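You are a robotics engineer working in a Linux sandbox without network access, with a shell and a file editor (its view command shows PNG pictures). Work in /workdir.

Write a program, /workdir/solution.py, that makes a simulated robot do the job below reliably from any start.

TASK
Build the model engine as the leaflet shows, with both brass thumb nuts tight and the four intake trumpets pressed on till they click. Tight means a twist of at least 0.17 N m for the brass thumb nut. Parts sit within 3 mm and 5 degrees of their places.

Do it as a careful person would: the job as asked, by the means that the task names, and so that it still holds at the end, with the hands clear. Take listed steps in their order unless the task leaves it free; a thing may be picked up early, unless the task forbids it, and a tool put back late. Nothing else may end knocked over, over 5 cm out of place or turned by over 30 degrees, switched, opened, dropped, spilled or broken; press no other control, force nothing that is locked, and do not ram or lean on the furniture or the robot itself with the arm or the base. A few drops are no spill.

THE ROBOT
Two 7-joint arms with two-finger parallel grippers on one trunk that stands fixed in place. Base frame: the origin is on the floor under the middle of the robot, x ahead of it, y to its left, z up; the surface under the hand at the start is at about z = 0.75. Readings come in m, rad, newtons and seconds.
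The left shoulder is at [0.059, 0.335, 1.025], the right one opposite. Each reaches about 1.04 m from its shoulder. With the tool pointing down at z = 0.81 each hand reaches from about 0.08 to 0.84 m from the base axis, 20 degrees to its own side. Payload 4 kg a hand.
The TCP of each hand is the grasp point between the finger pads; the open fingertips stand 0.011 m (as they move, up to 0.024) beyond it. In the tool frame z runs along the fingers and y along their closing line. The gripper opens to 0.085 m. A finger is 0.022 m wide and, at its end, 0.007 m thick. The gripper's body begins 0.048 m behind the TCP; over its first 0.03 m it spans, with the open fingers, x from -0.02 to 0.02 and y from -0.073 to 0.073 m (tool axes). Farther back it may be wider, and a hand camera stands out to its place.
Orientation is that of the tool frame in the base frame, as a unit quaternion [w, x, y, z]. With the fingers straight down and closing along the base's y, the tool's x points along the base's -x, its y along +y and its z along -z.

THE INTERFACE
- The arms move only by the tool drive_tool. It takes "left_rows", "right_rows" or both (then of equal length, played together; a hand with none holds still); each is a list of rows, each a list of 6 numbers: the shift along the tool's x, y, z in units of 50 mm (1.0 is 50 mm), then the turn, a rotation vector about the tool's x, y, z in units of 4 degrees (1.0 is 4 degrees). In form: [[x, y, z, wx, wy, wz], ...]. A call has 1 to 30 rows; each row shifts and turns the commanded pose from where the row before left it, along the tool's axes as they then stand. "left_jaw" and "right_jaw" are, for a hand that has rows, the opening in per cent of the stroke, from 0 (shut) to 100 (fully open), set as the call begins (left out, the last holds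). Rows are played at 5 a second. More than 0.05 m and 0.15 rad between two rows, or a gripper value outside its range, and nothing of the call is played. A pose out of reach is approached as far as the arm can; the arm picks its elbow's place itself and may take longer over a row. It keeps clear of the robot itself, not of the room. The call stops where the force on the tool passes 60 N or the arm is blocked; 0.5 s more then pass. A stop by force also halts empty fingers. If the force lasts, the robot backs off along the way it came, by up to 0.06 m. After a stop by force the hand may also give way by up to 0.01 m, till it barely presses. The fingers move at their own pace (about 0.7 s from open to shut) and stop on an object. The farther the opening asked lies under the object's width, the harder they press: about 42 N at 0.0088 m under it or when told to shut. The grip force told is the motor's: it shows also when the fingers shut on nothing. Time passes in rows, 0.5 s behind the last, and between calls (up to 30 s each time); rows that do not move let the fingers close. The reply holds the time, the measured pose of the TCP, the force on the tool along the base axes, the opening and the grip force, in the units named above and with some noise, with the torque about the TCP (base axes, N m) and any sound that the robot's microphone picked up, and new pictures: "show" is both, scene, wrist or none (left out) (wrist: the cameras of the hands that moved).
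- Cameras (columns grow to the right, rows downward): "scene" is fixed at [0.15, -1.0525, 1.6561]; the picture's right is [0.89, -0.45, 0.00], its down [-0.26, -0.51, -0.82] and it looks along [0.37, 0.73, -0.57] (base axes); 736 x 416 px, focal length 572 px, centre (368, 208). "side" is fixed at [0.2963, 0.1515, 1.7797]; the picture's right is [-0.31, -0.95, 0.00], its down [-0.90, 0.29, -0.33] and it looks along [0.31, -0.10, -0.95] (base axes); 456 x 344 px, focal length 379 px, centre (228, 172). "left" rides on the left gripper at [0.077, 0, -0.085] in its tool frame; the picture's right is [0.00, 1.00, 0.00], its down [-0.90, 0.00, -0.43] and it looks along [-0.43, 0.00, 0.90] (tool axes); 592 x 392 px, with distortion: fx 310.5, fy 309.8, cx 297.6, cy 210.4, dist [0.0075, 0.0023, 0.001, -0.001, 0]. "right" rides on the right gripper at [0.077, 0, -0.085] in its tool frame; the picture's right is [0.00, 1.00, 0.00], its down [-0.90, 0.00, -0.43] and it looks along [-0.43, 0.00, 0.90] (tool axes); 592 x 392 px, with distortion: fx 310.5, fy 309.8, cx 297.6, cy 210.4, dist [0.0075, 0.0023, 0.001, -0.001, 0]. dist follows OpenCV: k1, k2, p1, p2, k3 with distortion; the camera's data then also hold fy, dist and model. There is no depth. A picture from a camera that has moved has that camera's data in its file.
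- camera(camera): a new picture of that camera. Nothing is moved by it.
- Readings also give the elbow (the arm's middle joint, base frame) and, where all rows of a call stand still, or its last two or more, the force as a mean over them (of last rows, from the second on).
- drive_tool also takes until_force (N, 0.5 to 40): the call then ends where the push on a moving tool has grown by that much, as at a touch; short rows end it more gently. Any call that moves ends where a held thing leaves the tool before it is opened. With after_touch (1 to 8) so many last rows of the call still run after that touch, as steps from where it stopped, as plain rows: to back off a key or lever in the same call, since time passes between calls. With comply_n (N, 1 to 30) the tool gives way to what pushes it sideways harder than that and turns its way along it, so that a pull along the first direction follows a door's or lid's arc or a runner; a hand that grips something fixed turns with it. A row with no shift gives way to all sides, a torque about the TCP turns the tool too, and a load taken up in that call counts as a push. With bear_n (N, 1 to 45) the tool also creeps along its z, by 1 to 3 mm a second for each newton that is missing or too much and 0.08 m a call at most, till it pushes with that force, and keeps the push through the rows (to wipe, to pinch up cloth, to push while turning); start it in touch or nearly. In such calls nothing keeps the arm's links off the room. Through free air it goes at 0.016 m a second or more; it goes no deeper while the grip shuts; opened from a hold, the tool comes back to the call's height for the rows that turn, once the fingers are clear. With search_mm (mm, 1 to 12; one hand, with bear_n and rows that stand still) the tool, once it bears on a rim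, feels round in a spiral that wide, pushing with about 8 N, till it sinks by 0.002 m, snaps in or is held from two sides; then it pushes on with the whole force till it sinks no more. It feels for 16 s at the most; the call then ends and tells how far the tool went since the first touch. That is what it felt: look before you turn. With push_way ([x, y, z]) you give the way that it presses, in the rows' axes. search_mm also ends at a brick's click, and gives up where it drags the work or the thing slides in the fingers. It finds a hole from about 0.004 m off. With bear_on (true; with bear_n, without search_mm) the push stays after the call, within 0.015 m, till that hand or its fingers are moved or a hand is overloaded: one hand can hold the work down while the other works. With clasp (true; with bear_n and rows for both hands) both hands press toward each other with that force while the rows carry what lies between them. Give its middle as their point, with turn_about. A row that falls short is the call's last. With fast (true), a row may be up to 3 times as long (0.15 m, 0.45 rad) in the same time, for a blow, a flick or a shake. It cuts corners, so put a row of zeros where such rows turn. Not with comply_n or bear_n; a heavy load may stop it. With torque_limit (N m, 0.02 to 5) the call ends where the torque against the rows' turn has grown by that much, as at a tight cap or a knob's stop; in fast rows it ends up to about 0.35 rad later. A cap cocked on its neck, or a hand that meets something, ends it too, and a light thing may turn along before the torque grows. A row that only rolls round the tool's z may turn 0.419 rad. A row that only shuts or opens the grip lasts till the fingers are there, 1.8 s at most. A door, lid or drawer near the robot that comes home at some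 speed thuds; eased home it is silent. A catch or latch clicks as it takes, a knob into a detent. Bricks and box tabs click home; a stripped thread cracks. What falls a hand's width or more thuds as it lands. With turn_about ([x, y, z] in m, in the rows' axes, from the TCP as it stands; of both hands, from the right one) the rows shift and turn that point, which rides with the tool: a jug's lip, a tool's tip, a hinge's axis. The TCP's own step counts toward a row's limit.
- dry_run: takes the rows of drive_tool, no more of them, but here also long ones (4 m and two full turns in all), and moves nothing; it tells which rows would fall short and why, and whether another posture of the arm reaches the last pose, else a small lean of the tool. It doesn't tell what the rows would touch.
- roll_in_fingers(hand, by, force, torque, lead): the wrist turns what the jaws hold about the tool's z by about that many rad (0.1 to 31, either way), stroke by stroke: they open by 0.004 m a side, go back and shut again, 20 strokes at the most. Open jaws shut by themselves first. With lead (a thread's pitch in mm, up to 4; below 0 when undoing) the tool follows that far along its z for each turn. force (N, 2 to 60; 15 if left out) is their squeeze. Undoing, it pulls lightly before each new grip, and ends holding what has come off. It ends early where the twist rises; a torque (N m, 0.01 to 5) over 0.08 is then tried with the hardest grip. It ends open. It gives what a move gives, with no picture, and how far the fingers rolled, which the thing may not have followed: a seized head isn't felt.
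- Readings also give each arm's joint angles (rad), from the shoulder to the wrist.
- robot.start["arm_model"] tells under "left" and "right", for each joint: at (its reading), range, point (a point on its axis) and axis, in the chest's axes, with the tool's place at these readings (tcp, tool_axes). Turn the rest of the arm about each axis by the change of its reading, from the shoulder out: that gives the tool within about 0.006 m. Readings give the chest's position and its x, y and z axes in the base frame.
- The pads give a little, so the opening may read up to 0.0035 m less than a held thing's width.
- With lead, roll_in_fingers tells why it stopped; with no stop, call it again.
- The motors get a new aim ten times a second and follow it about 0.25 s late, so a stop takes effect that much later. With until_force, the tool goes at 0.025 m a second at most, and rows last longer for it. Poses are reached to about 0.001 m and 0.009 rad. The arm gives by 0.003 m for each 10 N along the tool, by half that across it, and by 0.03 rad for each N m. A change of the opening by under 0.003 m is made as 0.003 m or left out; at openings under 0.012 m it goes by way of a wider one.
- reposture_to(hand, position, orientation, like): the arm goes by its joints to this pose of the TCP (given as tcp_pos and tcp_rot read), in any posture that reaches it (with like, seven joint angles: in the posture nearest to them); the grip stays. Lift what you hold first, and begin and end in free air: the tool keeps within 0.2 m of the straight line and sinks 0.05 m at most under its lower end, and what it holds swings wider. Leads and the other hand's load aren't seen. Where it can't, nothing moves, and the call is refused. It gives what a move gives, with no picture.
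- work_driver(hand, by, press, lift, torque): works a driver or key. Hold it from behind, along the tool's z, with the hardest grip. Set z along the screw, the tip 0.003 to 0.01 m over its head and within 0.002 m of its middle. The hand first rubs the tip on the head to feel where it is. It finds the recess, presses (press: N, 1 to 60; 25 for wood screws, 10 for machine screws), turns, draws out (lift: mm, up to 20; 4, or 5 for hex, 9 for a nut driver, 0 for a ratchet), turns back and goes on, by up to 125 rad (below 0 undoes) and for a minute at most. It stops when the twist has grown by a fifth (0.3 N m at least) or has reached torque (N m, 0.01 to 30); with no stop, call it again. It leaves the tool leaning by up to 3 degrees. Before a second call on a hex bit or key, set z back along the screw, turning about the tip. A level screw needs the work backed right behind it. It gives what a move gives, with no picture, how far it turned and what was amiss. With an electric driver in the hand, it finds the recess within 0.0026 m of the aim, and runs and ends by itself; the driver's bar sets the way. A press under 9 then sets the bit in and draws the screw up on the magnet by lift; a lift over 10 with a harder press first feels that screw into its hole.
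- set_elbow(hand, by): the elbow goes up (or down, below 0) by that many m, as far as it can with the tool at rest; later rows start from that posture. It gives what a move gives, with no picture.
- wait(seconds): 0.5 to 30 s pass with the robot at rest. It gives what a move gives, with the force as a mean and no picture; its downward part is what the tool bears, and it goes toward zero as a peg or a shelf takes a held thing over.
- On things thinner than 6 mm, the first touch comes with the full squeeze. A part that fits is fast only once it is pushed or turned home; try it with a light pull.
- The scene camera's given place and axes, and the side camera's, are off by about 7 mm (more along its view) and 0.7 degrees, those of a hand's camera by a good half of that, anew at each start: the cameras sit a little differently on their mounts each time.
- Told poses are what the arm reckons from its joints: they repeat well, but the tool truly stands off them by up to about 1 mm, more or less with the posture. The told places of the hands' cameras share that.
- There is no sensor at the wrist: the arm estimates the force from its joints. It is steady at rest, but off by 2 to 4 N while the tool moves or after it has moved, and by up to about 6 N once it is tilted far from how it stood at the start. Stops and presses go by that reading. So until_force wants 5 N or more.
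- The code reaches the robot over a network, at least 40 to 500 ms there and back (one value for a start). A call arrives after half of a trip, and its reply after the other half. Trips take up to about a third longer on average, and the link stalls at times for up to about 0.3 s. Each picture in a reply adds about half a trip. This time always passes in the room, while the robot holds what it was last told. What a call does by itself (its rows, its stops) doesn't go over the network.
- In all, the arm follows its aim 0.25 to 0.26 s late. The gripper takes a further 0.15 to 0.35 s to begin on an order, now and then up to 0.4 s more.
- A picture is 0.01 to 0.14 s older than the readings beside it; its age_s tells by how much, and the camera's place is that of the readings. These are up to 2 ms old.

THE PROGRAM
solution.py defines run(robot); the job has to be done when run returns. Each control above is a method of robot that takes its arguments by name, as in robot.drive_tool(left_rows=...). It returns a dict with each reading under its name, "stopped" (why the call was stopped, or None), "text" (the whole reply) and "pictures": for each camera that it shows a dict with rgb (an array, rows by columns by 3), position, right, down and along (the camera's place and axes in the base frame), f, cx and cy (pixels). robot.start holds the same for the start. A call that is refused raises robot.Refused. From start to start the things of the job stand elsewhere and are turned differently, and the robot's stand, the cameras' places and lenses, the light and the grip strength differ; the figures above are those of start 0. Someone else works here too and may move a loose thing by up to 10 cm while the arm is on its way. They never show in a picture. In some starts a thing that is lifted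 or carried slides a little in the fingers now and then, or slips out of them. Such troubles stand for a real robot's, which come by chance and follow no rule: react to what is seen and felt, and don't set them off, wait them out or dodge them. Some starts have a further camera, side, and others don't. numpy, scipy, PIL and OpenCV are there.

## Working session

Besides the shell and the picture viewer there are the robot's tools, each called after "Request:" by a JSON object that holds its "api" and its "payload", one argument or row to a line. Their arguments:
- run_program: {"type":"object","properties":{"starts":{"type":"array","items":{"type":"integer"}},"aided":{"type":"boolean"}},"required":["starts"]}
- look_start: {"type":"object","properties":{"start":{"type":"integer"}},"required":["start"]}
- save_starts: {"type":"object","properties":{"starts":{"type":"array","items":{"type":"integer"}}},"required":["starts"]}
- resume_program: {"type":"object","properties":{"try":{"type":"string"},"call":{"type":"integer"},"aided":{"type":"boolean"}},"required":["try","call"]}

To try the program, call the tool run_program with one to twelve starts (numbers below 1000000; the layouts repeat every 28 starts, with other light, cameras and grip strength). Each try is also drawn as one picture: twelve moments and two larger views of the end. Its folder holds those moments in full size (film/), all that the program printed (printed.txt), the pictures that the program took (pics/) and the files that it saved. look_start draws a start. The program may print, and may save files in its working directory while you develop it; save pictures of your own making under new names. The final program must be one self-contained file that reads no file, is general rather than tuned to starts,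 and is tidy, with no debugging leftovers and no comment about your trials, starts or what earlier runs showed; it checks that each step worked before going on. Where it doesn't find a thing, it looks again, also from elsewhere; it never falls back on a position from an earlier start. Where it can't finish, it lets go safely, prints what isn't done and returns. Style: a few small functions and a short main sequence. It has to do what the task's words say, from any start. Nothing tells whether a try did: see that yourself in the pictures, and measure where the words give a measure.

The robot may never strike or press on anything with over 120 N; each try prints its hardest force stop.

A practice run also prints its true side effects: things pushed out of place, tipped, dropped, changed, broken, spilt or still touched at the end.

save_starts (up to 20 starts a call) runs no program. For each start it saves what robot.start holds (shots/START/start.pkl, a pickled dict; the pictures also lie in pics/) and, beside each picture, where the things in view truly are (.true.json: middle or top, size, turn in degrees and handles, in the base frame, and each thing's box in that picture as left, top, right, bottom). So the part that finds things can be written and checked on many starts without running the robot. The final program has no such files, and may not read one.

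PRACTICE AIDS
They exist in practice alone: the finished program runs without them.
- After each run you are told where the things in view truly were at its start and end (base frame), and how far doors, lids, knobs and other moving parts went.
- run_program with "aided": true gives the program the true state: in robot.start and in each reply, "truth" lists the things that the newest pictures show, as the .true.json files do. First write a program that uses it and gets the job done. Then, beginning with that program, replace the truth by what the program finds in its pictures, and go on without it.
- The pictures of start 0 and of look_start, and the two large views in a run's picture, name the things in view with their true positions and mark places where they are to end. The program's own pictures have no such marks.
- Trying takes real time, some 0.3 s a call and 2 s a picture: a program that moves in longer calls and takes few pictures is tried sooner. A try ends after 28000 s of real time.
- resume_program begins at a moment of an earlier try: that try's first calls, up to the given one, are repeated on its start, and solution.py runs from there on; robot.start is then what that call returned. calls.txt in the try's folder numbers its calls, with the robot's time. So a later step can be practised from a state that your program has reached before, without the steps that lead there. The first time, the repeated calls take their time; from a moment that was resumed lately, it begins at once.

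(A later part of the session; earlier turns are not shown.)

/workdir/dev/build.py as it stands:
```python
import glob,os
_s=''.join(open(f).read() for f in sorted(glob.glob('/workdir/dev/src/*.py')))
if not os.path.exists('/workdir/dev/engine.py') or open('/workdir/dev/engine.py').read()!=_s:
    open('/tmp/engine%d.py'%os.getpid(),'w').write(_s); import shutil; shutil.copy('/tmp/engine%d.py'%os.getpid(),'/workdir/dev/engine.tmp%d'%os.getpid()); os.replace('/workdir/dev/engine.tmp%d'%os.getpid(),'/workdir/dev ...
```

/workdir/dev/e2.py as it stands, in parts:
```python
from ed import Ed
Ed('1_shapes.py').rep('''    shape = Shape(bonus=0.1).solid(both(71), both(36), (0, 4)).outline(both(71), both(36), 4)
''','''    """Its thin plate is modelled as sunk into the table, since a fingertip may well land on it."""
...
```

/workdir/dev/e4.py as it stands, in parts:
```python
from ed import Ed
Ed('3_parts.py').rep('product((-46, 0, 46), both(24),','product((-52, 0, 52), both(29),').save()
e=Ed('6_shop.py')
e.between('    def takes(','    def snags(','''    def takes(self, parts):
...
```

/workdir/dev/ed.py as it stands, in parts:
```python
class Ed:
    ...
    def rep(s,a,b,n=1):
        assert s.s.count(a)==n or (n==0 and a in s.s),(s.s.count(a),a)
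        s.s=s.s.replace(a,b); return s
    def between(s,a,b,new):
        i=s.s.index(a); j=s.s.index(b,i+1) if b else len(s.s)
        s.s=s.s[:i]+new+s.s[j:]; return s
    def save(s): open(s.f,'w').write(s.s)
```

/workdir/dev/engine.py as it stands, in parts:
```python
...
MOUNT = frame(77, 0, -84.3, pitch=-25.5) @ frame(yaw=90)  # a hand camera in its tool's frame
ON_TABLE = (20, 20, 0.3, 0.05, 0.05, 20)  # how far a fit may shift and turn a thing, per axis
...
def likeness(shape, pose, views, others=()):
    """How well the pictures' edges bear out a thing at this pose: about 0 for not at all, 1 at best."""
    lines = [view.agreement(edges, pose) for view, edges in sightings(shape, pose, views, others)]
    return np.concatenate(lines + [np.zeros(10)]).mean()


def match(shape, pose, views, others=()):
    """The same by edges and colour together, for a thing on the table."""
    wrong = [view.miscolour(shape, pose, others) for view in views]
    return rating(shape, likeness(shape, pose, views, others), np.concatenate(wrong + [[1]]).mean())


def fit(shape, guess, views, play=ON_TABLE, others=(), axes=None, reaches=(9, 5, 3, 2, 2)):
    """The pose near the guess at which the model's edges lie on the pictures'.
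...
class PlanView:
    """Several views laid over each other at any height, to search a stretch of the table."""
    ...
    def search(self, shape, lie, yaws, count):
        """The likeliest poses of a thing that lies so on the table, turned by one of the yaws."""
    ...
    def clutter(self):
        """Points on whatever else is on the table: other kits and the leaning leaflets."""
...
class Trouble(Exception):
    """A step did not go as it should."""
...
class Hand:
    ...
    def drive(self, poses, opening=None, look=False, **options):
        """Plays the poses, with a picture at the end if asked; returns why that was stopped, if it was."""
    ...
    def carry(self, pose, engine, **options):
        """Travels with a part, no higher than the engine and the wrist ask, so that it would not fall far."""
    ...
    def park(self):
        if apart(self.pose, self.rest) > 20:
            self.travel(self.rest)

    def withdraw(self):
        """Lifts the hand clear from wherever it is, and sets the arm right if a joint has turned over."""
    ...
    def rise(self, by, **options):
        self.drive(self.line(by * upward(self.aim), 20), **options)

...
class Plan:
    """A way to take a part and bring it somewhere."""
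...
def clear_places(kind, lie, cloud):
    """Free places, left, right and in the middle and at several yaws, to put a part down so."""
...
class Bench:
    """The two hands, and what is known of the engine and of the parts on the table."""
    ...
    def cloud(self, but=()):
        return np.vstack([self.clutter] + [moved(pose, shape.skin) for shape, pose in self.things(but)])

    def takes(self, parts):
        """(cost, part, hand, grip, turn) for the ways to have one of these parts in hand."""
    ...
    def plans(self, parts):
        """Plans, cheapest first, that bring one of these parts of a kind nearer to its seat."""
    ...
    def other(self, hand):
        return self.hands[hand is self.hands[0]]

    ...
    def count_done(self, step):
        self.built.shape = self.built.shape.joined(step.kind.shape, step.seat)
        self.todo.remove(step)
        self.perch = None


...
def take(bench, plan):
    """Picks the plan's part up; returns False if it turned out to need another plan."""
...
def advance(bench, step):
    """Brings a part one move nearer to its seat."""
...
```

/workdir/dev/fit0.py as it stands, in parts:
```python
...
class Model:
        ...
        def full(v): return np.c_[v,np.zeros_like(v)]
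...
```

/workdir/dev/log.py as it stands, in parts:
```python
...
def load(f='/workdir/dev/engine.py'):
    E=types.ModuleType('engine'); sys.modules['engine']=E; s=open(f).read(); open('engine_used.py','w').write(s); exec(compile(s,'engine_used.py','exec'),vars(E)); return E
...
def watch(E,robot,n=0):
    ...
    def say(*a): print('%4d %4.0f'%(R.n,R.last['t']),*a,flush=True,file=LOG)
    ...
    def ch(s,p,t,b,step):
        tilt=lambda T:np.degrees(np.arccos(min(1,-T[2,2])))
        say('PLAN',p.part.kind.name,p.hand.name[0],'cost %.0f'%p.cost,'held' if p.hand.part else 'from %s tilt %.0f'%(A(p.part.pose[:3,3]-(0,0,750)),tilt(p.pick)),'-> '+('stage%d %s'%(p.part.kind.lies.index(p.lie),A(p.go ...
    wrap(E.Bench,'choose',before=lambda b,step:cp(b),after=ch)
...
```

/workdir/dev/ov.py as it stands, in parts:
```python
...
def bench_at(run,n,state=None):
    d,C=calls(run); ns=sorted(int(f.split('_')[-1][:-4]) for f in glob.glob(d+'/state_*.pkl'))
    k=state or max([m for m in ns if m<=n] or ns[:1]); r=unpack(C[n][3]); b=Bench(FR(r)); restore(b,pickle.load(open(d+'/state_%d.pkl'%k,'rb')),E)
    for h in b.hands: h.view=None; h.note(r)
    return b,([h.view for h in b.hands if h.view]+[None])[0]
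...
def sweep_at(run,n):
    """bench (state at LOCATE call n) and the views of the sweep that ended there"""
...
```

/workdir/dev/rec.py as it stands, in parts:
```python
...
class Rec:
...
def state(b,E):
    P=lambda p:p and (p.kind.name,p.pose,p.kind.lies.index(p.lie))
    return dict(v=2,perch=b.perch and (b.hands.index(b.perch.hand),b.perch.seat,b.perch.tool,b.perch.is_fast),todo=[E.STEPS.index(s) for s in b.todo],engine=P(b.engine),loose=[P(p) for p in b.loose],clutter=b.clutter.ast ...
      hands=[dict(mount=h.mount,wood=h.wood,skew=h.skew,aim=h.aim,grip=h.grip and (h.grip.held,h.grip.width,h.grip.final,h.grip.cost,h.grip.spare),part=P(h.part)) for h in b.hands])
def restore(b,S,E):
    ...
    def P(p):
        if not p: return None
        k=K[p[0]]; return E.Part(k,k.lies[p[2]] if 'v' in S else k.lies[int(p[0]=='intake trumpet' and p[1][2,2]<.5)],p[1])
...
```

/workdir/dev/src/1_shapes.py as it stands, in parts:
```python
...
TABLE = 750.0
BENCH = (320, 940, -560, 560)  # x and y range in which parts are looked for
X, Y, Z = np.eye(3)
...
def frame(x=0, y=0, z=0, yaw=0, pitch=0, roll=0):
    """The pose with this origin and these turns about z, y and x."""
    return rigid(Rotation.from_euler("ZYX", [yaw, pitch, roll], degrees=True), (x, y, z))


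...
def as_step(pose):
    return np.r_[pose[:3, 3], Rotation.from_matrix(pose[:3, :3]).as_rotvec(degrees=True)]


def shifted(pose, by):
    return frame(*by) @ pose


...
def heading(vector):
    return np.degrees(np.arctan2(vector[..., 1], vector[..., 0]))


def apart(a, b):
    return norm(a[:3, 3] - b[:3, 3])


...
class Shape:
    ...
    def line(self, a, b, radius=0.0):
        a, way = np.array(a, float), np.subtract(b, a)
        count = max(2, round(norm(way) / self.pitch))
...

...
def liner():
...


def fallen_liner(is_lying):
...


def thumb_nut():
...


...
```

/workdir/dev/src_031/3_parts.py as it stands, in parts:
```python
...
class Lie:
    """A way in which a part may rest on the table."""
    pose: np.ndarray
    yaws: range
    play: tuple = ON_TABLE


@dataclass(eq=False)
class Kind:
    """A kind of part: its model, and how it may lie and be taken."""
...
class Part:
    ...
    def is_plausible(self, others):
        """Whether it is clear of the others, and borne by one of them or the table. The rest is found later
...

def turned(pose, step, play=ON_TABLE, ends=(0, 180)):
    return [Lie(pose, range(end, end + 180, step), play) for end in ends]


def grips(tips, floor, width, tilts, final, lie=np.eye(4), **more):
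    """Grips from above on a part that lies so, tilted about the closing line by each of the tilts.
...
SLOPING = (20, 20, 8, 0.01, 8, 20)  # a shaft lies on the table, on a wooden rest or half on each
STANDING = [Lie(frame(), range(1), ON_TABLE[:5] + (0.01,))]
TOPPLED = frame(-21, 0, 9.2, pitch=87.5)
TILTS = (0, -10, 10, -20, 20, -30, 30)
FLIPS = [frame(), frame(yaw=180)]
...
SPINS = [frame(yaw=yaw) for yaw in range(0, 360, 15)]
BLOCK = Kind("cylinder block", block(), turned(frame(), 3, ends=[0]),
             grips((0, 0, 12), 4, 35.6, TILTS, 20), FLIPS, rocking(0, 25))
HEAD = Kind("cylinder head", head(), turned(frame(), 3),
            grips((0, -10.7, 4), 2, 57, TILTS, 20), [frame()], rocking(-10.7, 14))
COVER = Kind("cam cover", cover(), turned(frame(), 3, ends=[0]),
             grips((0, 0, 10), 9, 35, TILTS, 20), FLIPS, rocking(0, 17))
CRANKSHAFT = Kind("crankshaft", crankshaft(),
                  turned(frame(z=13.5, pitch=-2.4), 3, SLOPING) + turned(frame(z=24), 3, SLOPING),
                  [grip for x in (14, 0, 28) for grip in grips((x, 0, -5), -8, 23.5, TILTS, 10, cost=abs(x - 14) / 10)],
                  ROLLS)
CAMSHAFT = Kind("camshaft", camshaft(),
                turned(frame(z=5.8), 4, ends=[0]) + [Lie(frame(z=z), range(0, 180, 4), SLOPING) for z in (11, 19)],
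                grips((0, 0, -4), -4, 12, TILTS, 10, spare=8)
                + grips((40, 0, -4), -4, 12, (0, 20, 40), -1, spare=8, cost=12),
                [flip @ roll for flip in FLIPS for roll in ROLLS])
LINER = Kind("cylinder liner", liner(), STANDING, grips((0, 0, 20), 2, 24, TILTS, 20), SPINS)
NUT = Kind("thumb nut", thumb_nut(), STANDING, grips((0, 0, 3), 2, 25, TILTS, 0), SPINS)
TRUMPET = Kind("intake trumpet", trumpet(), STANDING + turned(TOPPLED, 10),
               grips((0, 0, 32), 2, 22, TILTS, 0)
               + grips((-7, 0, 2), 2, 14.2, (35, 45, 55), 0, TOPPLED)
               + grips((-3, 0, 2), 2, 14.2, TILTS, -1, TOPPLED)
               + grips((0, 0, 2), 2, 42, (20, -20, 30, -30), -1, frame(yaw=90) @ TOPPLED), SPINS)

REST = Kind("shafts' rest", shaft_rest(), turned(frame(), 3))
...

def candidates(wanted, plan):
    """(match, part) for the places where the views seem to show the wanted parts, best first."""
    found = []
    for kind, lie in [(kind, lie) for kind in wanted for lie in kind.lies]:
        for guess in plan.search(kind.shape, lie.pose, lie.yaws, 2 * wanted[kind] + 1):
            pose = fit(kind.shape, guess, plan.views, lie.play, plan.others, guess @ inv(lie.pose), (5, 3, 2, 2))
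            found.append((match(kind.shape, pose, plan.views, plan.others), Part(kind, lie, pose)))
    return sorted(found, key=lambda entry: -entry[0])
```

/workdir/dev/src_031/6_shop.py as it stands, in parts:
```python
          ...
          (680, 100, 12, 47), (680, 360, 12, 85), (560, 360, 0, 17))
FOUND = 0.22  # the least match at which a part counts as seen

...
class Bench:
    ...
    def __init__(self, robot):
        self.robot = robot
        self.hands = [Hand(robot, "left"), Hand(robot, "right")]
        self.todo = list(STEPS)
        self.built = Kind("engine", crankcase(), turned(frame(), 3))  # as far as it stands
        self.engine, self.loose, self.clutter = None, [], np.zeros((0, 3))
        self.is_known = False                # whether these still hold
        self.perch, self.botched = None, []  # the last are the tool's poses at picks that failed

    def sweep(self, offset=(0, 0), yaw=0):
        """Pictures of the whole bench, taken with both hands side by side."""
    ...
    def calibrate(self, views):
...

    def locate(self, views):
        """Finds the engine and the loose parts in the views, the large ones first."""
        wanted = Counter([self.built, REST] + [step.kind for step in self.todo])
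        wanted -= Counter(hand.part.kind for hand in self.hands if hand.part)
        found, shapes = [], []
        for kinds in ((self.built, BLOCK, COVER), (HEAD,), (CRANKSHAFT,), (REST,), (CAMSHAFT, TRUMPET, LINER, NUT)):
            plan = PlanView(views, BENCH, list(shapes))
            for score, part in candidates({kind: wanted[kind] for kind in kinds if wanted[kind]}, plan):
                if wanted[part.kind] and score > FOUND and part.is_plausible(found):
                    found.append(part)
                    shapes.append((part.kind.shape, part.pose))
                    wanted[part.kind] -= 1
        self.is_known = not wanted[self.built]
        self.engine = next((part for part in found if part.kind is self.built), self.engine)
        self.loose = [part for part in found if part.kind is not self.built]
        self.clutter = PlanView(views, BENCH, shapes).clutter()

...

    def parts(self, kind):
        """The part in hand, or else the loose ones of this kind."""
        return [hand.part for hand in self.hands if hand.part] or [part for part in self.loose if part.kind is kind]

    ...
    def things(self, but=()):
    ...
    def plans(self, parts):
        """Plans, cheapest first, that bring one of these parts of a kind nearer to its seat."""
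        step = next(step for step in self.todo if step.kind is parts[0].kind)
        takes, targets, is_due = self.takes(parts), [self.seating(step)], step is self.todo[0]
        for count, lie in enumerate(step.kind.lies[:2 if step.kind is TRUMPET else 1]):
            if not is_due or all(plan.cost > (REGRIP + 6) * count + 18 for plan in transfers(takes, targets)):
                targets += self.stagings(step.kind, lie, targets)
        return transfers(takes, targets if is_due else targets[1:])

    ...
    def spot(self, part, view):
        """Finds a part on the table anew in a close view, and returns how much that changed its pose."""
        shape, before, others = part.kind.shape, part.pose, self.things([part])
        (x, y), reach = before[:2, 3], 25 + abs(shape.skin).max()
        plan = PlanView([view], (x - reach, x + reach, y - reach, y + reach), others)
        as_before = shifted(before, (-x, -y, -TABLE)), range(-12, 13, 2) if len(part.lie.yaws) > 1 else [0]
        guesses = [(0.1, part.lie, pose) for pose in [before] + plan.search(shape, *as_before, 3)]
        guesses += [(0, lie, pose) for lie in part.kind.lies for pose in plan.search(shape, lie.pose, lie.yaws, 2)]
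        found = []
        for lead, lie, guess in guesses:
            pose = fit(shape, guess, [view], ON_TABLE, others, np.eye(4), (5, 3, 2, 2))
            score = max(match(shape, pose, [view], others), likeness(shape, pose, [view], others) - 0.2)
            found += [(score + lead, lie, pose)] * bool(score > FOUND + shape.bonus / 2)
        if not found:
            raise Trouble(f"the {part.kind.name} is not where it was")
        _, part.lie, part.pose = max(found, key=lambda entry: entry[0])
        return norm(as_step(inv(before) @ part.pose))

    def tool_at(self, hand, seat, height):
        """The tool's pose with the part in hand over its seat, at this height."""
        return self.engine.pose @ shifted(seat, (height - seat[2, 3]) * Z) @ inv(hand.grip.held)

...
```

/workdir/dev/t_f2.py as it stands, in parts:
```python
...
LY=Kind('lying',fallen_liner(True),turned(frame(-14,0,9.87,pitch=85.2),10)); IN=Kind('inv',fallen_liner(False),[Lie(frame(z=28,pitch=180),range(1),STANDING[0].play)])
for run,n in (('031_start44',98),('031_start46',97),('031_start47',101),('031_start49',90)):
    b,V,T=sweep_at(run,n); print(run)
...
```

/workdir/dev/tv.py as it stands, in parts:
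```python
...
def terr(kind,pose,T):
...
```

```bash
cd /workdir/dev; python - <<'E'
from ed import Ed
Ed('1_shapes.py').rep("BENCH = (320, 940, -560, 560)","BENCH = (200, 940, -560, 560)").save()
e=Ed('3_parts.py')
e.rep('''    play: tuple = ON_TABLE

''','''    play: tuple = ON_TABLE
    fallen: Shape = None  # its model then, if only a fall leaves it so

''')
e.rep('''    pose: np.ndarray

    def reaches_into''','''    pose: np.ndarray

    @property
    def shape(self):
        return self.lie.fallen or self.kind.shape

    def reaches_into''')
e.rep('''def turned(pose, step, play=ON_TABLE, ends=(0, 180)):
    return [Lie(pose, range(end, end + 180, step), play) for end in ends]
''','''def turned(pose, step, play=ON_TABLE, ends=(0, 180), fallen=None):
    return [Lie(pose, range(end, end + 180, step), play, fallen) for end in ends]


def upright(pose=np.eye(4), fallen=None):
    return [Lie(pose, range(1), ON_TABLE[:5] + (0.01,), fallen)]
''')
e.rep('''STANDING = [Lie(frame(), range(1), ON_TABLE[:5] + (0.01,))]
TOPPLED = frame(-21, 0, 9.2, pitch=87.5)
''','''LYING, TOPPLED = frame(-14, 0, 9.9, pitch=85.2), frame(-21, 0, 9.2, pitch=87.5)  # a liner, a trumpet
''')
e.rep('''LINER = Kind("cylinder liner", liner(), STANDING, grips((0, 0, 20), 2, 24, TILTS, 20), SPINS)
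NUT = Kind("thumb nut", thumb_nut(), STANDING,''','''LINER = Kind("cylinder liner", liner(),
             upright() + turned(LYING, 10, fallen=fallen_liner(True)) + upright(frame(z=28, pitch=180), fallen_liner(False)),
             grips((0, 0, 20), 2, 24, TILTS, 20)
             + grips((3, 0, 2), 2, 24, (35, 45, 55), -1, LYING)
             + grips((-5, 0, 2), 2, 19.8, (0, -20), -1, LYING)
             + grips((0, 0, 2), 2, 19.8, (-45, -55), -1, LYING), SPINS)
NUT = Kind("thumb nut", thumb_nut(), upright(),''')
e.rep("STANDING + turned(TOPPLED, 10)","upright() + turned(TOPPLED, 10)")
e.between("def candidates(",None,'''def candidates(wanted, plan, fallen=False):
    """(match, part) for the places where the views seem to show the wanted parts, best first."""
    found = []
    for kind, lie in [(kind, lie) for kind in wanted for lie in kind.lies if bool(lie.fallen) == fallen]:
        shape = lie.fallen or kind.shape
        for guess in plan.search(shape, lie.pose, lie.yaws, 2 * wanted[kind] + 1 + 6 * fallen):
            pose = fit(shape, guess, plan.views, lie.play, plan.others, guess @ inv(lie.pose), (5, 3, 2, 2))
            found.append((match(shape, pose, plan.views, plan.others), Part(kind, lie, pose)))
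    return sorted(found, key=lambda entry: -entry[0])
''')
e.save()
e=Ed('6_shop.py')
e.rep('''        self.perch, self.botched''','''        self.first = None                    # the first views that showed every part, and the parts' poses then
        self.perch, self.botched''')
e.between("    def locate(self, views):","    def parts(self, kind):",'''    def staleness(self, part):
        """How much the first views already showed of this, where no part was: then it is some other thing."""
        if not self.first or any(apart(part.pose, pose) < 25 for pose in self.first[1]):
            return 0
        return np.clip(match(part.shape, part.pose, self.first[0]), 0, 0.2)

    def locate(self, views):
        """Finds the engine and the loose parts in the views: the large ones first, the fallen ones last."""
        wanted = Counter([self.built, REST] + [step.kind for step in self.todo])
        wanted -= Counter(hand.part.kind for hand in self.hands if hand.part)
        found, shapes, small = [], [], (CAMSHAFT, TRUMPET, LINER, NUT)
        rounds = [(kinds, False) for kinds in ((self.built, BLOCK, COVER), (HEAD,), (CRANKSHAFT,), (REST,), small)]
        for kinds, fallen in rounds + [(small, True)] * bool(self.first):
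            plan = PlanView(views, BENCH, list(shapes))
            rated = candidates({kind: wanted[kind] for kind in kinds if wanted[kind]}, plan, fallen)
            rated = [(score - self.staleness(part), part) for score, part in rated if score > FOUND]
            for score, part in sorted(rated, key=lambda entry: -entry[0]):
                if wanted[part.kind] and score > FOUND and part.is_plausible(found):
                    found.append(part)
                    shapes.append((part.kind.shape, part.pose))
                    wanted[part.kind] -= 1
        if not self.first and not any(wanted.values()):
            self.first = list(views), [part.pose for part in found]
        self.is_known = not wanted[self.built]
        self.engine = next((part for part in found if part.kind is self.built), self.engine)
        self.loose = [part for part in found if part.kind is not self.built]
        self.clutter = PlanView(views, BENCH, shapes).clutter()

    def survey(self, sweeps=1):
        """Looks over the bench so many times, and more often while the next step lacks something."""
        views = []
        for count, (offset, yaw) in enumerate(SWEEPS, 1):
            for hand in self.hands:
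                hand.withdraw()
            views += self.sweep(offset, yaw)
            if self.hands[0].mount is MOUNT:
                self.calibrate(views)
            if count >= sweeps:
                self.locate(views)
                if self.is_known and (self.perch or self.parts(self.todo[0].kind)):
                    return
        raise Trouble(f"the {(self.todo[0].kind if self.is_known else self.built).name} is nowhere in sight")

''')
e.rep('''FOUND = 0.22''','''SWEEPS = (((0, 0), 0), ((-70, 110), 30), ((-70, -110), 30), ((-140, 0), 0))  # its offsets and turns
FOUND = 0.22''')
e.rep("[:2 if step.kind is TRUMPET else 1]","[:2 if step.kind in (TRUMPET, LINER) else 1]")
e.between('''        shape, before, others = part.kind.shape, part.pose, self.things([part])''','''    def tool_at''','''        before, others = part.pose, self.things([part])
        (x, y), reach = before[:2, 3], 25 + abs(part.shape.skin).max()
        plan = PlanView([view], (x - reach, x + reach, y - reach, y + reach), others)
        as_before = shifted(before, (-x, -y, -TABLE)), range(-12, 13, 2) if len(part.lie.yaws) > 1 else [0]
        guesses = [(0.1, part.lie, pose) for pose in [before] + plan.search(part.shape, *as_before, 3)]
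        for lie in (lie for lie in part.kind.lies if part.lie.fallen or not lie.fallen):
            guesses += [(0, lie, pose) for pose in plan.search(lie.fallen or part.kind.shape, lie.pose, lie.yaws, 2)]
        found = []
        for lead, lie, guess in guesses:
            shape = lie.fallen or part.kind.shape
            pose = fit(shape, guess, [view], ON_TABLE, others, np.eye(4), (5, 3, 2, 2))
            score = max(match(shape, pose, [view], others), likeness(shape, pose, [view], others) - 0.2)
            found += [(score + lead, lie, pose)] * bool(score > FOUND + shape.bonus / 2)
        if not found:
            raise Trouble(f"the {part.kind.name} is not where it was")
        _, part.lie, part.pose = max(found, key=lambda entry: entry[0])
        return norm(as_step(inv(before) @ part.pose))

''')
e.save()
E
cat > t_f3.py <<'E'
from ov import *
for run,n in (('031_start44',98),('031_start46',97),('031_start47',101),('031_start49',90))[int(sys.argv[1])::2]:
    b,V0,T=sweep_at(run,8); t0=time.time(); b.locate(V0); print(run,'first',bool(b.first),'%.0fs'%(time.time()-t0),Counter(p.kind.name[-5:] for p in b.loose))
    b2,V,T=sweep_at(run,n); b2.first=b.first; t0=time.time(); b2.locate(V); print('  %.0fs'%(time.time()-t0),Counter(p.kind.name[-5:] for p in b2.loose))
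    for p in b2.loose:
        if p.kind is REST: continue
        d,a,t=terr(p.kind,p.pose,T)
        if p.kind is LINER or norm(d)>3: print('    ',p.kind.name,p.kind.lies.index(p.lie),p.pose[:2,3].round(),'err %.1f'%norm(d),t and t['tilt'])
    pickle.dump(state(b2,E),open('cache/f%s.pkl'%run[-2:],'wb'))
E
python build.py; python t_f3.py 0 > /tmp/o0 & python t_f3.py 1 > /tmp/o1; wait; cat /tmp/o0 /tmp/o1
```

```text
031_start44 first True 43s Counter({'umpet': 4, 'liner': 4, 'shaft': 2, 'b nut': 2, 'block': 1, 'cover': 1, ' head': 1, ' rest': 1})
  51s Counter({'umpet': 4, 'liner': 4, 'b nut': 2, 'block': 1, 'cover': 1, ' head': 1, 'shaft': 1, ' rest': 1})
     cylinder liner 0 [398. 126.] err 0.7 0
     cylinder liner 2 [551. 275.] err 1.0 85
     cylinder liner 2 [377.  28.] err 0.8 85
     cylinder liner 2 [394. 207.] err 0.4 85
031_start47 first True 44s Counter({'umpet': 4, 'liner': 4, 'shaft': 2, 'b nut': 2, 'block': 1, 'cover': 1, ' head': 1, ' rest': 1})
  51s Counter({'umpet': 4, 'liner': 3, 'shaft': 2, 'b nut': 2, 'cover': 1, ' head': 1, ' rest': 1})
     cylinder liner 2 [358. 188.] err 0.9 85
     cylinder liner 3 [439.  76.] err 0.8 180
     cylinder liner 2 [379. 112.] err 0.7 85
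031_start46 first True 44s Counter({'umpet': 4, 'liner': 4, 'shaft': 2, 'b nut': 2, 'block': 1, 'cover': 1, ' head': 1, ' rest': 1})
  50s Counter({'umpet': 4, 'liner': 4, 'shaft': 2, 'b nut': 2, 'block': 1, 'cover': 1, ' head': 1, ' rest': 1})
     cylinder liner 0 [406. 213.] err 1.0 0
     cylinder liner 1 [384.  43.] err 0.8 85
     cylinder liner 2 [391. 124.] err 0.7 85
     cylinder liner 2 [407.  26.] err 1.0 85
031_start49 first True 43s Counter({'umpet': 4, 'liner': 4, 'shaft': 2, 'b nut': 2, 'block': 1, 'cover': 1, ' head': 1, ' rest': 1})
  48s Counter({'liner': 4, 'umpet': 3, 'b nut': 2, 'block': 1, 'cover': 1, ' head': 1, 'shaft': 1, ' rest': 1})
     cylinder liner 0 [ 379. -103.] err 0.7 0
     cylinder liner 0 [ 583. -196.] err 0.6 0
     cylinder liner 1 [505. 113.] err 0.5 85
     cylinder liner 1 [413. 200.] err 1.1 85
```

```bash
cd /workdir/dev; cat > t_f4.py <<'E'
from ov import *
tilt=lambda T:np.degrees(np.arccos(min(1,-T[2,2])))
for run,n in (('031_start44',98),('031_start46',97),('031_start47',101),('031_start49',90))[int(sys.argv[1])::2]:
    b,_=bench_at(run,n,n); restore(b,pickle.load(open('cache/f%s.pkl'%run[-2:],'rb')),E); print(run)
    for s in STEPS[:2]: b.count_done(s)
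    b.loose=[p for p in b.loose if p.kind not in (BLOCK,CRANKSHAFT)]
    for part in b.parts(LINER):
        print('  liner lie',LINER.lies.index(part.lie),part.pose[:2,3].round(),'%.0f'%heading(part.pose[:3,2]))
        for k in range(4):
            t0=time.time(); P=b.plans([part])
            if not P: print('     none'); break
            p=P[0]; print('     ',p.hand.name,'cost %.0f'%p.cost,'grip',LINER.grips.index(p.grip),'tilt %.0f -> %.0f'%(tilt(p.pick),tilt(p.place)),p.lie and ('stage',LINER.lies.index(p.lie),p.goal[:2,3].round()),'%.1fs'%(time.time()-t0))
            if not p.lie: break
            part.pose,part.lie=p.goal,p.lie
        b.loose.remove(part)
E
python t_f4.py 0 > /tmp/o0 & python t_f4.py 1 > /tmp/o1; wait; cat /tmp/o0 /tmp/o1
```

```text
031_start44
  liner lie 0 [398. 126.] 47
      left cost 6 grip 2 tilt 10 -> 10 None 0.4s
  liner lie 2 [551. 275.] -4
      left cost 46 grip 21 tilt 0 -> 0 ('stage', 1, array([487., 192.])) 1.5s
      left cost 28 grip 15 tilt 35 -> 50 ('stage', 0, array([460., 280.])) 0.6s
      left cost 6 grip 2 tilt 10 -> 10 None 0.3s
  liner lie 2 [377.  28.] 173
      left cost 46 grip 21 tilt 0 -> 0 ('stage', 1, array([467.,  92.])) 1.5s
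      left cost 28 grip 15 tilt 35 -> 50 ('stage', 0, array([480., 220.])) 0.8s
      left cost 6 grip 3 tilt 10 -> 10 None 0.4s
  liner lie 2 [394. 207.] -176
      right cost 41 grip 15 tilt 35 -> 50 ('stage', 0, array([ 480., -200.])) 1.4s
      right cost 6 grip 3 tilt 10 -> 10 None 0.4s
031_start47
  liner lie 2 [358. 188.] -129
      left cost 37 grip 15 tilt 35 -> 50 ('stage', 0, array([540., 200.])) 0.9s
      left cost 6 grip 3 tilt 10 -> 10 None 0.6s
  liner lie 3 [439.  76.] 48
      right cost 66 grip 27 tilt 40 -> 55 ('stage', 1, array([373., -68.])) 1.9s
      right cost 28 grip 16 tilt 45 -> 40 ('stage', 0, array([ 400., -280.])) 1.2s
      right cost 6 grip 4 tilt 10 -> 10 None 0.4s
  liner lie 2 [379. 112.] 178
      right cost 43 grip 15 tilt 35 -> 50 ('stage', 0, array([380., -80.])) 1.8s
      left cost 6 grip 3 tilt 10 -> 10 None 0.5s
031_start46
  liner lie 0 [406. 213.] 167
      left cost 6 grip 2 tilt 10 -> 10 None 0.6s
  liner lie 1 [384.  43.] 104
      right cost 32 grip 15 tilt 35 -> 50 ('stage', 0, array([ 540., -240.])) 0.7s
      right cost 6 grip 3 tilt 10 -> 10 None 0.4s
  liner lie 2 [391. 124.] -54
      left cost 28 grip 15 tilt 35 -> 50 ('stage', 0, array([380., 280.])) 0.7s
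      left cost 6 grip 2 tilt 10 -> 10 None 0.4s
  liner lie 2 [407.  26.] -78
      left cost 56 grip 15 tilt 35 -> 50 ('stage', 0, array([380., 280.])) 1.6s
      left cost 6 grip 2 tilt 10 -> 10 None 0.4s
031_start49
  liner lie 0 [ 379. -103.] 38
      right cost 6 grip 3 tilt 10 -> 10 None 0.4s
  liner lie 0 [ 583. -196.] 45
      right cost 7 grip 7 tilt 20 -> 20 None 0.9s
  liner lie 1 [505. 113.] 30
      left cost 29 grip 15 tilt 35 -> 50 ('stage', 0, array([380., 120.])) 0.5s
      right cost 6 grip 3 tilt 10 -> 10 None 0.3s
  liner lie 1 [413. 200.] 132
      right cost 45 grip 21 tilt 0 -> 0 ('stage', 1, array([467.,   8.])) 1.2s
      right cost 28 grip 15 tilt 35 -> 50 ('stage', 0, array([ 380., -280.])) 0.5s
      right cost 6 grip 3 tilt 10 -> 10 None 0.3s
```

```bash
cd /workdir/dev; cat > ../solution.py <<'E'
import sys; sys.path.insert(0,'/workdir/dev')
from log import *
from numpy.linalg import inv,norm
def run(robot):
    E=load(); G=watch(E,robot); b=E.Bench(G.R); b.survey()
    def truth(*names):
        for t in G.R.truth:
            if any(k in t['name'] for k in names): G.say('   TRUE',t['name'],np.round(np.array(t['centre'])*1000),t['yaw'],t['tilt'])
    todo=b.parts(E.NUT)+b.parts(E.LINER)[:3]
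    for i,part in enumerate(todo):
        try:
            for t in range(3):
                cost,part,hand,grip,turn=min((w for w in b.takes([part]) if w[3].final),key=lambda w:w[0]); b.other(hand).park()
                if E.take(b,E.Plan(cost,hand,grip,part,turn,None)): break
            places=list(E.clear_places(part.kind,part.kind.lies[0],b.cloud()))
            place=min(places,key=lambda p:abs(E.apart(p,part.pose)-150))
            way=(place-part.pose)[:3,3]*(1,1,0); u=way/norm(way); tool=E.shifted(hand.aim,way+(5+70*(i%2))*E.Z)
            hand.carry(E.shifted(tool,-50*u),b.engine.pose)
            hand.part=None
            hand.drive(hand.line(80*u+(0,0,0),28),grip.width+5); hand.rise(30,look=True)
            G.say('DROPPED',part.kind.name,place[:2,3].round()); truth(part.kind.name)
            part.pose=place; b.loose.append(part)
        except (E.Trouble,ValueError) as e: G.say('TROUBLE',e); hand.part=None; hand.withdraw()
    b.survey(); parts=b.parts; full=b.todo
    for k in range(9):
        fallen=[p for p in parts(E.LINER) if p.lie.fallen]
        if not fallen: break
        b.todo=full[2:]; b.parts=lambda kind:[h.part for h in b.hands if h.part] or fallen
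        try:
            if b.plans(b.parts(0))[0].lie: E.advance(b,b.todo[0]); truth('liner')
        except E.Trouble as e:
            G.say('TROUBLE',e); b.todo=full; b.parts=parts; b.survey()
    b.todo=full; b.parts=parts
    for h in b.hands: h.withdraw()
E
python build.py
```

```text
(no output)
```

Request:
{"api": "run_program", "payload": {
  "starts": [52,53,54,55],
  "aided": true
}}

```text
start 52: the program ran to its end; ended at 189 s after 70 calls; force stops 0; side effects: none; picture: runs/032_start52/film.png
truly, at the start (base frame, m): engine crankcase middle [0.595, 0.051, 0.82], turned -90.0 degrees; crankshaft middle [0.76, 0.079, 0.775], turned -87.0 degrees; cylinder block middle [0.604, 0.268, 0.77], turned 75.0 degrees; cylinder liner middle [0.441, 0.228, 0.764], turned -148.0 degrees; cylinder liner middle [0.491, 0.299, 0.764], turned -139.0 degrees; cylinder liner middle [0.445, 0.411, 0.764], turned 175.0 degrees; cylinder liner middle [0.471, 0.058, 0.764], turned 34.0 degrees; cylinder head middle [0.566, -0.153, 0.767], turned -88.0 degrees; camshaft middle [0.66, -0.202, 0.757], turned -126.0 degrees; cam cover middle [0.712, 0.319, 0.762], turned -112.0 degrees; brass thumb nut middle [0.724, -0.098, 0.757], turned -177.0 degrees; brass thumb nut middle [0.749, -0.046, 0.757], turned 143.0 degrees; intake trumpet middle [0.466, -0.042, 0.76], turned 94.0 degrees; intake trumpet middle [0.401, -0.175, 0.76], turned -111.0 degrees; intake trumpet middle [0.65, -0.098, 0.76], turned -101.0 degrees; intake trumpet middle [0.494, -0.092, 0.76], turned 72.0 degrees
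truly, at the end (base frame, m): engine crankcase middle [0.595, 0.051, 0.82], turned -90.0 degrees; crankshaft middle [0.76, 0.079, 0.775], turned -87.0 degrees; cylinder block middle [0.604, 0.268, 0.77], turned 75.0 degrees; cylinder liner middle [0.374, -0.003, 0.764], turned 134.0 degrees; cylinder liner middle [0.36, 0.131, 0.764], turned -120.0 degrees; cylinder liner middle [0.445, 0.411, 0.764], turned 175.0 degrees; cylinder liner middle [0.46, 0.199, 0.764], turned 12.0 degrees; cylinder head middle [0.566, -0.153, 0.767], turned -88.0 degrees; camshaft middle [0.66, -0.202, 0.757], turned -126.0 degrees; cam cover middle [0.712, 0.319, 0.762], turned -112.0 degrees; brass thumb nut middle [0.446, -0.276, 0.757], turned 170.0 degrees; brass thumb nut middle [0.749, -0.046, 0.757], turned 143.0 degrees; intake trumpet middle [0.466, -0.042, 0.76], turned 94.0 degrees; intake trumpet middle [0.401, -0.175, 0.76], turned -111.0 degrees; intake trumpet middle [0.65, -0.098, 0.76], turned -101.0 degrees; intake trumpet middle [0.494, -0.092, 0.76], turned 72.0 degrees

start 53: the program ran to its end; ended at 682 s after 189 calls; force stops 0; side effects: none; picture: runs/032_start53/film.png
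truly, at the start (base frame, m): engine crankcase middle [0.598, -0.068, 0.82], turned 93.0 degrees; crankshaft middle [0.733, -0.177, 0.775], turned -92.0 degrees; cylinder block middle [0.491, 0.132, 0.77], turned -167.0 degrees; cylinder liner middle [0.423, 0.252, 0.764], turned -59.0 degrees; cylinder liner middle [0.648, 0.128, 0.764], turned -7.0 degrees; cylinder liner middle [0.543, -0.223, 0.764], turned 54.0 degrees; cylinder liner middle [0.846, 0.164, 0.764], turned -112.0 degrees; cylinder head middle [0.537, -0.291, 0.767], turned -176.0 degrees; camshaft middle [0.696, -0.175, 0.769], turned -92.0 degrees; cam cover middle [0.697, 0.09, 0.762], turned -90.0 degrees; brass thumb nut middle [0.837, -0.354, 0.757], turned -6.0 degrees; brass thumb nut middle [0.754, -0.433, 0.757], turned -26.0 degrees; intake trumpet middle [0.649, -0.337, 0.76], turned -17.0 degrees; intake trumpet middle [0.457, -0.035, 0.76], turned 55.0 degrees; intake trumpet middle [0.41, -0.172, 0.76], turned 40.0 degrees; intake trumpet middle [0.477, -0.192, 0.76], turned -172.0 degrees
truly, at the end (base frame, m): engine crankcase middle [0.598, -0.068, 0.82], turned 93.0 degrees; crankshaft middle [0.733, -0.177, 0.775], turned -92.0 degrees; cylinder block middle [0.491, 0.132, 0.77], turned -167.0 degrees; cylinder liner middle [0.393, 0.028, 0.764], turned -57.0 degrees; cylinder liner middle [0.439, -0.12, 0.764], turned 30.0 degrees; cylinder liner middle [0.492, -0.154, 0.761], turned 58.0 degrees; cylinder liner middle [0.846, 0.164, 0.764], turned -112.0 degrees; cylinder head middle [0.537, -0.291, 0.767], turned -176.0 degrees; camshaft middle [0.696, -0.175, 0.769], turned -92.0 degrees; cam cover middle [0.697, 0.09, 0.762], turned -90.0 degrees; brass thumb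 nut middle [0.837, -0.354, 0.757], turned -6.0 degrees; brass thumb nut middle [0.387, -0.282, 0.757], turned -44.0 degrees; intake trumpet middle [0.649, -0.337, 0.76], turned -17.0 degrees; intake trumpet middle [0.457, -0.035, 0.76], turned 55.0 degrees; intake trumpet middle [0.41, -0.172, 0.76], turned 40.0 degrees; intake trumpet middle [0.476, -0.195, 0.76], turned -167.0 degrees

start 54: the program ran to its end; ended at 177 s after 57 calls; force stops 0; side effects: none; picture: runs/032_start54/film.png
truly, at the start (base frame, m): engine crankcase middle [0.52, -0.099, 0.82], turned 151.0 degrees; crankshaft middle [0.722, -0.099, 0.775], turned -106.0 degrees; cylinder block middle [0.593, 0.174, 0.77], turned -98.0 degrees; cylinder liner middle [0.527, 0.038, 0.764], turned 127.0 degrees; cylinder liner middle [0.788, 0.222, 0.764], turned -165.0 degrees; cylinder liner middle [0.613, 0.062, 0.764], turned 157.0 degrees; cylinder liner middle [0.466, 0.084, 0.764], turned 140.0 degrees; cylinder head middle [0.465, -0.307, 0.767], turned -98.0 degrees; camshaft middle [0.686, -0.088, 0.769], turned -106.0 degrees; cam cover middle [0.689, 0.154, 0.762], turned -75.0 degrees; brass thumb nut middle [0.861, -0.338, 0.757], turned 10.0 degrees; brass thumb nut middle [0.684, -0.36, 0.757], turned -30.0 degrees; intake trumpet middle [0.729, -0.298, 0.76], turned 74.0 degrees; intake trumpet middle [0.549, -0.227, 0.76], turned -67.0 degrees; intake trumpet middle [0.602, -0.328, 0.76], turned 76.0 degrees; intake trumpet middle [0.629, -0.237, 0.76], turned 178.0 degrees
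truly, at the end (base frame, m): engine crankcase middle [0.52, -0.099, 0.82], turned 151.0 degrees; crankshaft middle [0.722, -0.099, 0.775], turned -106.0 degrees; cylinder block middle [0.593, 0.174, 0.77], turned -98.0 degrees; cylinder liner middle [0.527, 0.038, 0.764], turned 127.0 degrees; cylinder liner middle [0.873, 0.192, 0.764], turned -151.0 degrees; cylinder liner middle [0.334, 0.046, 0.764], turned 67.0 degrees; cylinder liner middle [0.46, 0.164, 0.764], turned 123.0 degrees; cylinder head middle [0.465, -0.307, 0.767], turned -98.0 degrees; camshaft middle [0.686, -0.088, 0.769], turned -106.0 degrees; cam cover middle [0.689, 0.154, 0.762], turned -75.0 degrees; brass thumb nut middle [0.861, -0.338, 0.757], turned 10.0 degrees; brass thumb nut middle [0.396, -0.209, 0.757], turned -30.0 degrees; intake trumpet middle [0.729, -0.298, 0.76], turned 74.0 degrees; intake trumpet middle [0.549, -0.227, 0.76], turned -67.0 degrees; intake trumpet middle [0.602, -0.328, 0.76], turned 76.0 degrees; intake trumpet middle [0.629, -0.237, 0.76], turned 178.0 degrees

start 55: the program ran to its end; ended at 714 s after 175 calls; force stops 0; side effects: none; picture: runs/032_start55/film.png
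truly, at the start (base frame, m): engine crankcase middle [0.573, 0.014, 0.82], turned -94.0 degrees; crankshaft middle [0.731, 0.029, 0.775], turned -86.0 degrees; cylinder block middle [0.541, 0.213, 0.77], turned 96.0 degrees; cylinder liner middle [0.608, 0.294, 0.764], turned -4.0 degrees; cylinder liner middle [0.437, 0.124, 0.764], turned -70.0 degrees; cylinder liner middle [0.608, 0.167, 0.764], turned -37.0 degrees; cylinder liner middle [0.46, 0.044, 0.764], turned -80.0 degrees; cylinder head middle [0.6, -0.219, 0.767], turned -72.0 degrees; camshaft middle [0.667, -0.037, 0.756], turned 90.0 degrees; cam cover middle [0.748, 0.247, 0.762], turned 93.0 degrees; brass thumb nut middle [0.747, -0.1, 0.757], turned -49.0 degrees; brass thumb nut middle [0.698, -0.12, 0.757], turned 6.0 degrees; intake trumpet middle [0.823, -0.303, 0.76], turned 29.0 degrees; intake trumpet middle [0.756, -0.175, 0.76], turned 114.0 degrees; intake trumpet middle [0.451, -0.044, 0.76], turned 77.0 degrees; intake trumpet middle [0.765, -0.267, 0.76], turned 9.0 degrees
truly, at the end (base frame, m): engine crankcase middle [0.573, 0.014, 0.82], turned -94.0 degrees; crankshaft middle [0.731, 0.029, 0.775], turned -86.0 degrees; cylinder block middle [0.541, 0.213, 0.77], turned 96.0 degrees; cylinder liner middle [0.416, 0.284, 0.764], turned 13.0 degrees; cylinder liner middle [0.387, -0.065, 0.764], turned -91.0 degrees; cylinder liner middle [0.417, 0.163, 0.761], turned 29.0 degrees; cylinder liner middle [0.46, 0.044, 0.764], turned -80.0 degrees; cylinder head middle [0.6, -0.219, 0.767], turned -72.0 degrees; camshaft middle [0.667, -0.037, 0.756], turned 90.0 degrees; cam cover middle [0.748, 0.247, 0.762], turned 93.0 degrees; brass thumb nut middle [0.388, 0.021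, 0.757], turned -57.0 degrees; brass thumb nut middle [0.467, -0.198, 0.757], turned 14.0 degrees; intake trumpet middle [0.823, -0.303, 0.76], turned 29.0 degrees; intake trumpet middle [0.756, -0.175, 0.76], turned 114.0 degrees; intake trumpet middle [0.451, -0.044, 0.76], turned 77.0 degrees; intake trumpet middle [0.765, -0.267, 0.76], turned 9.0 degrees
```

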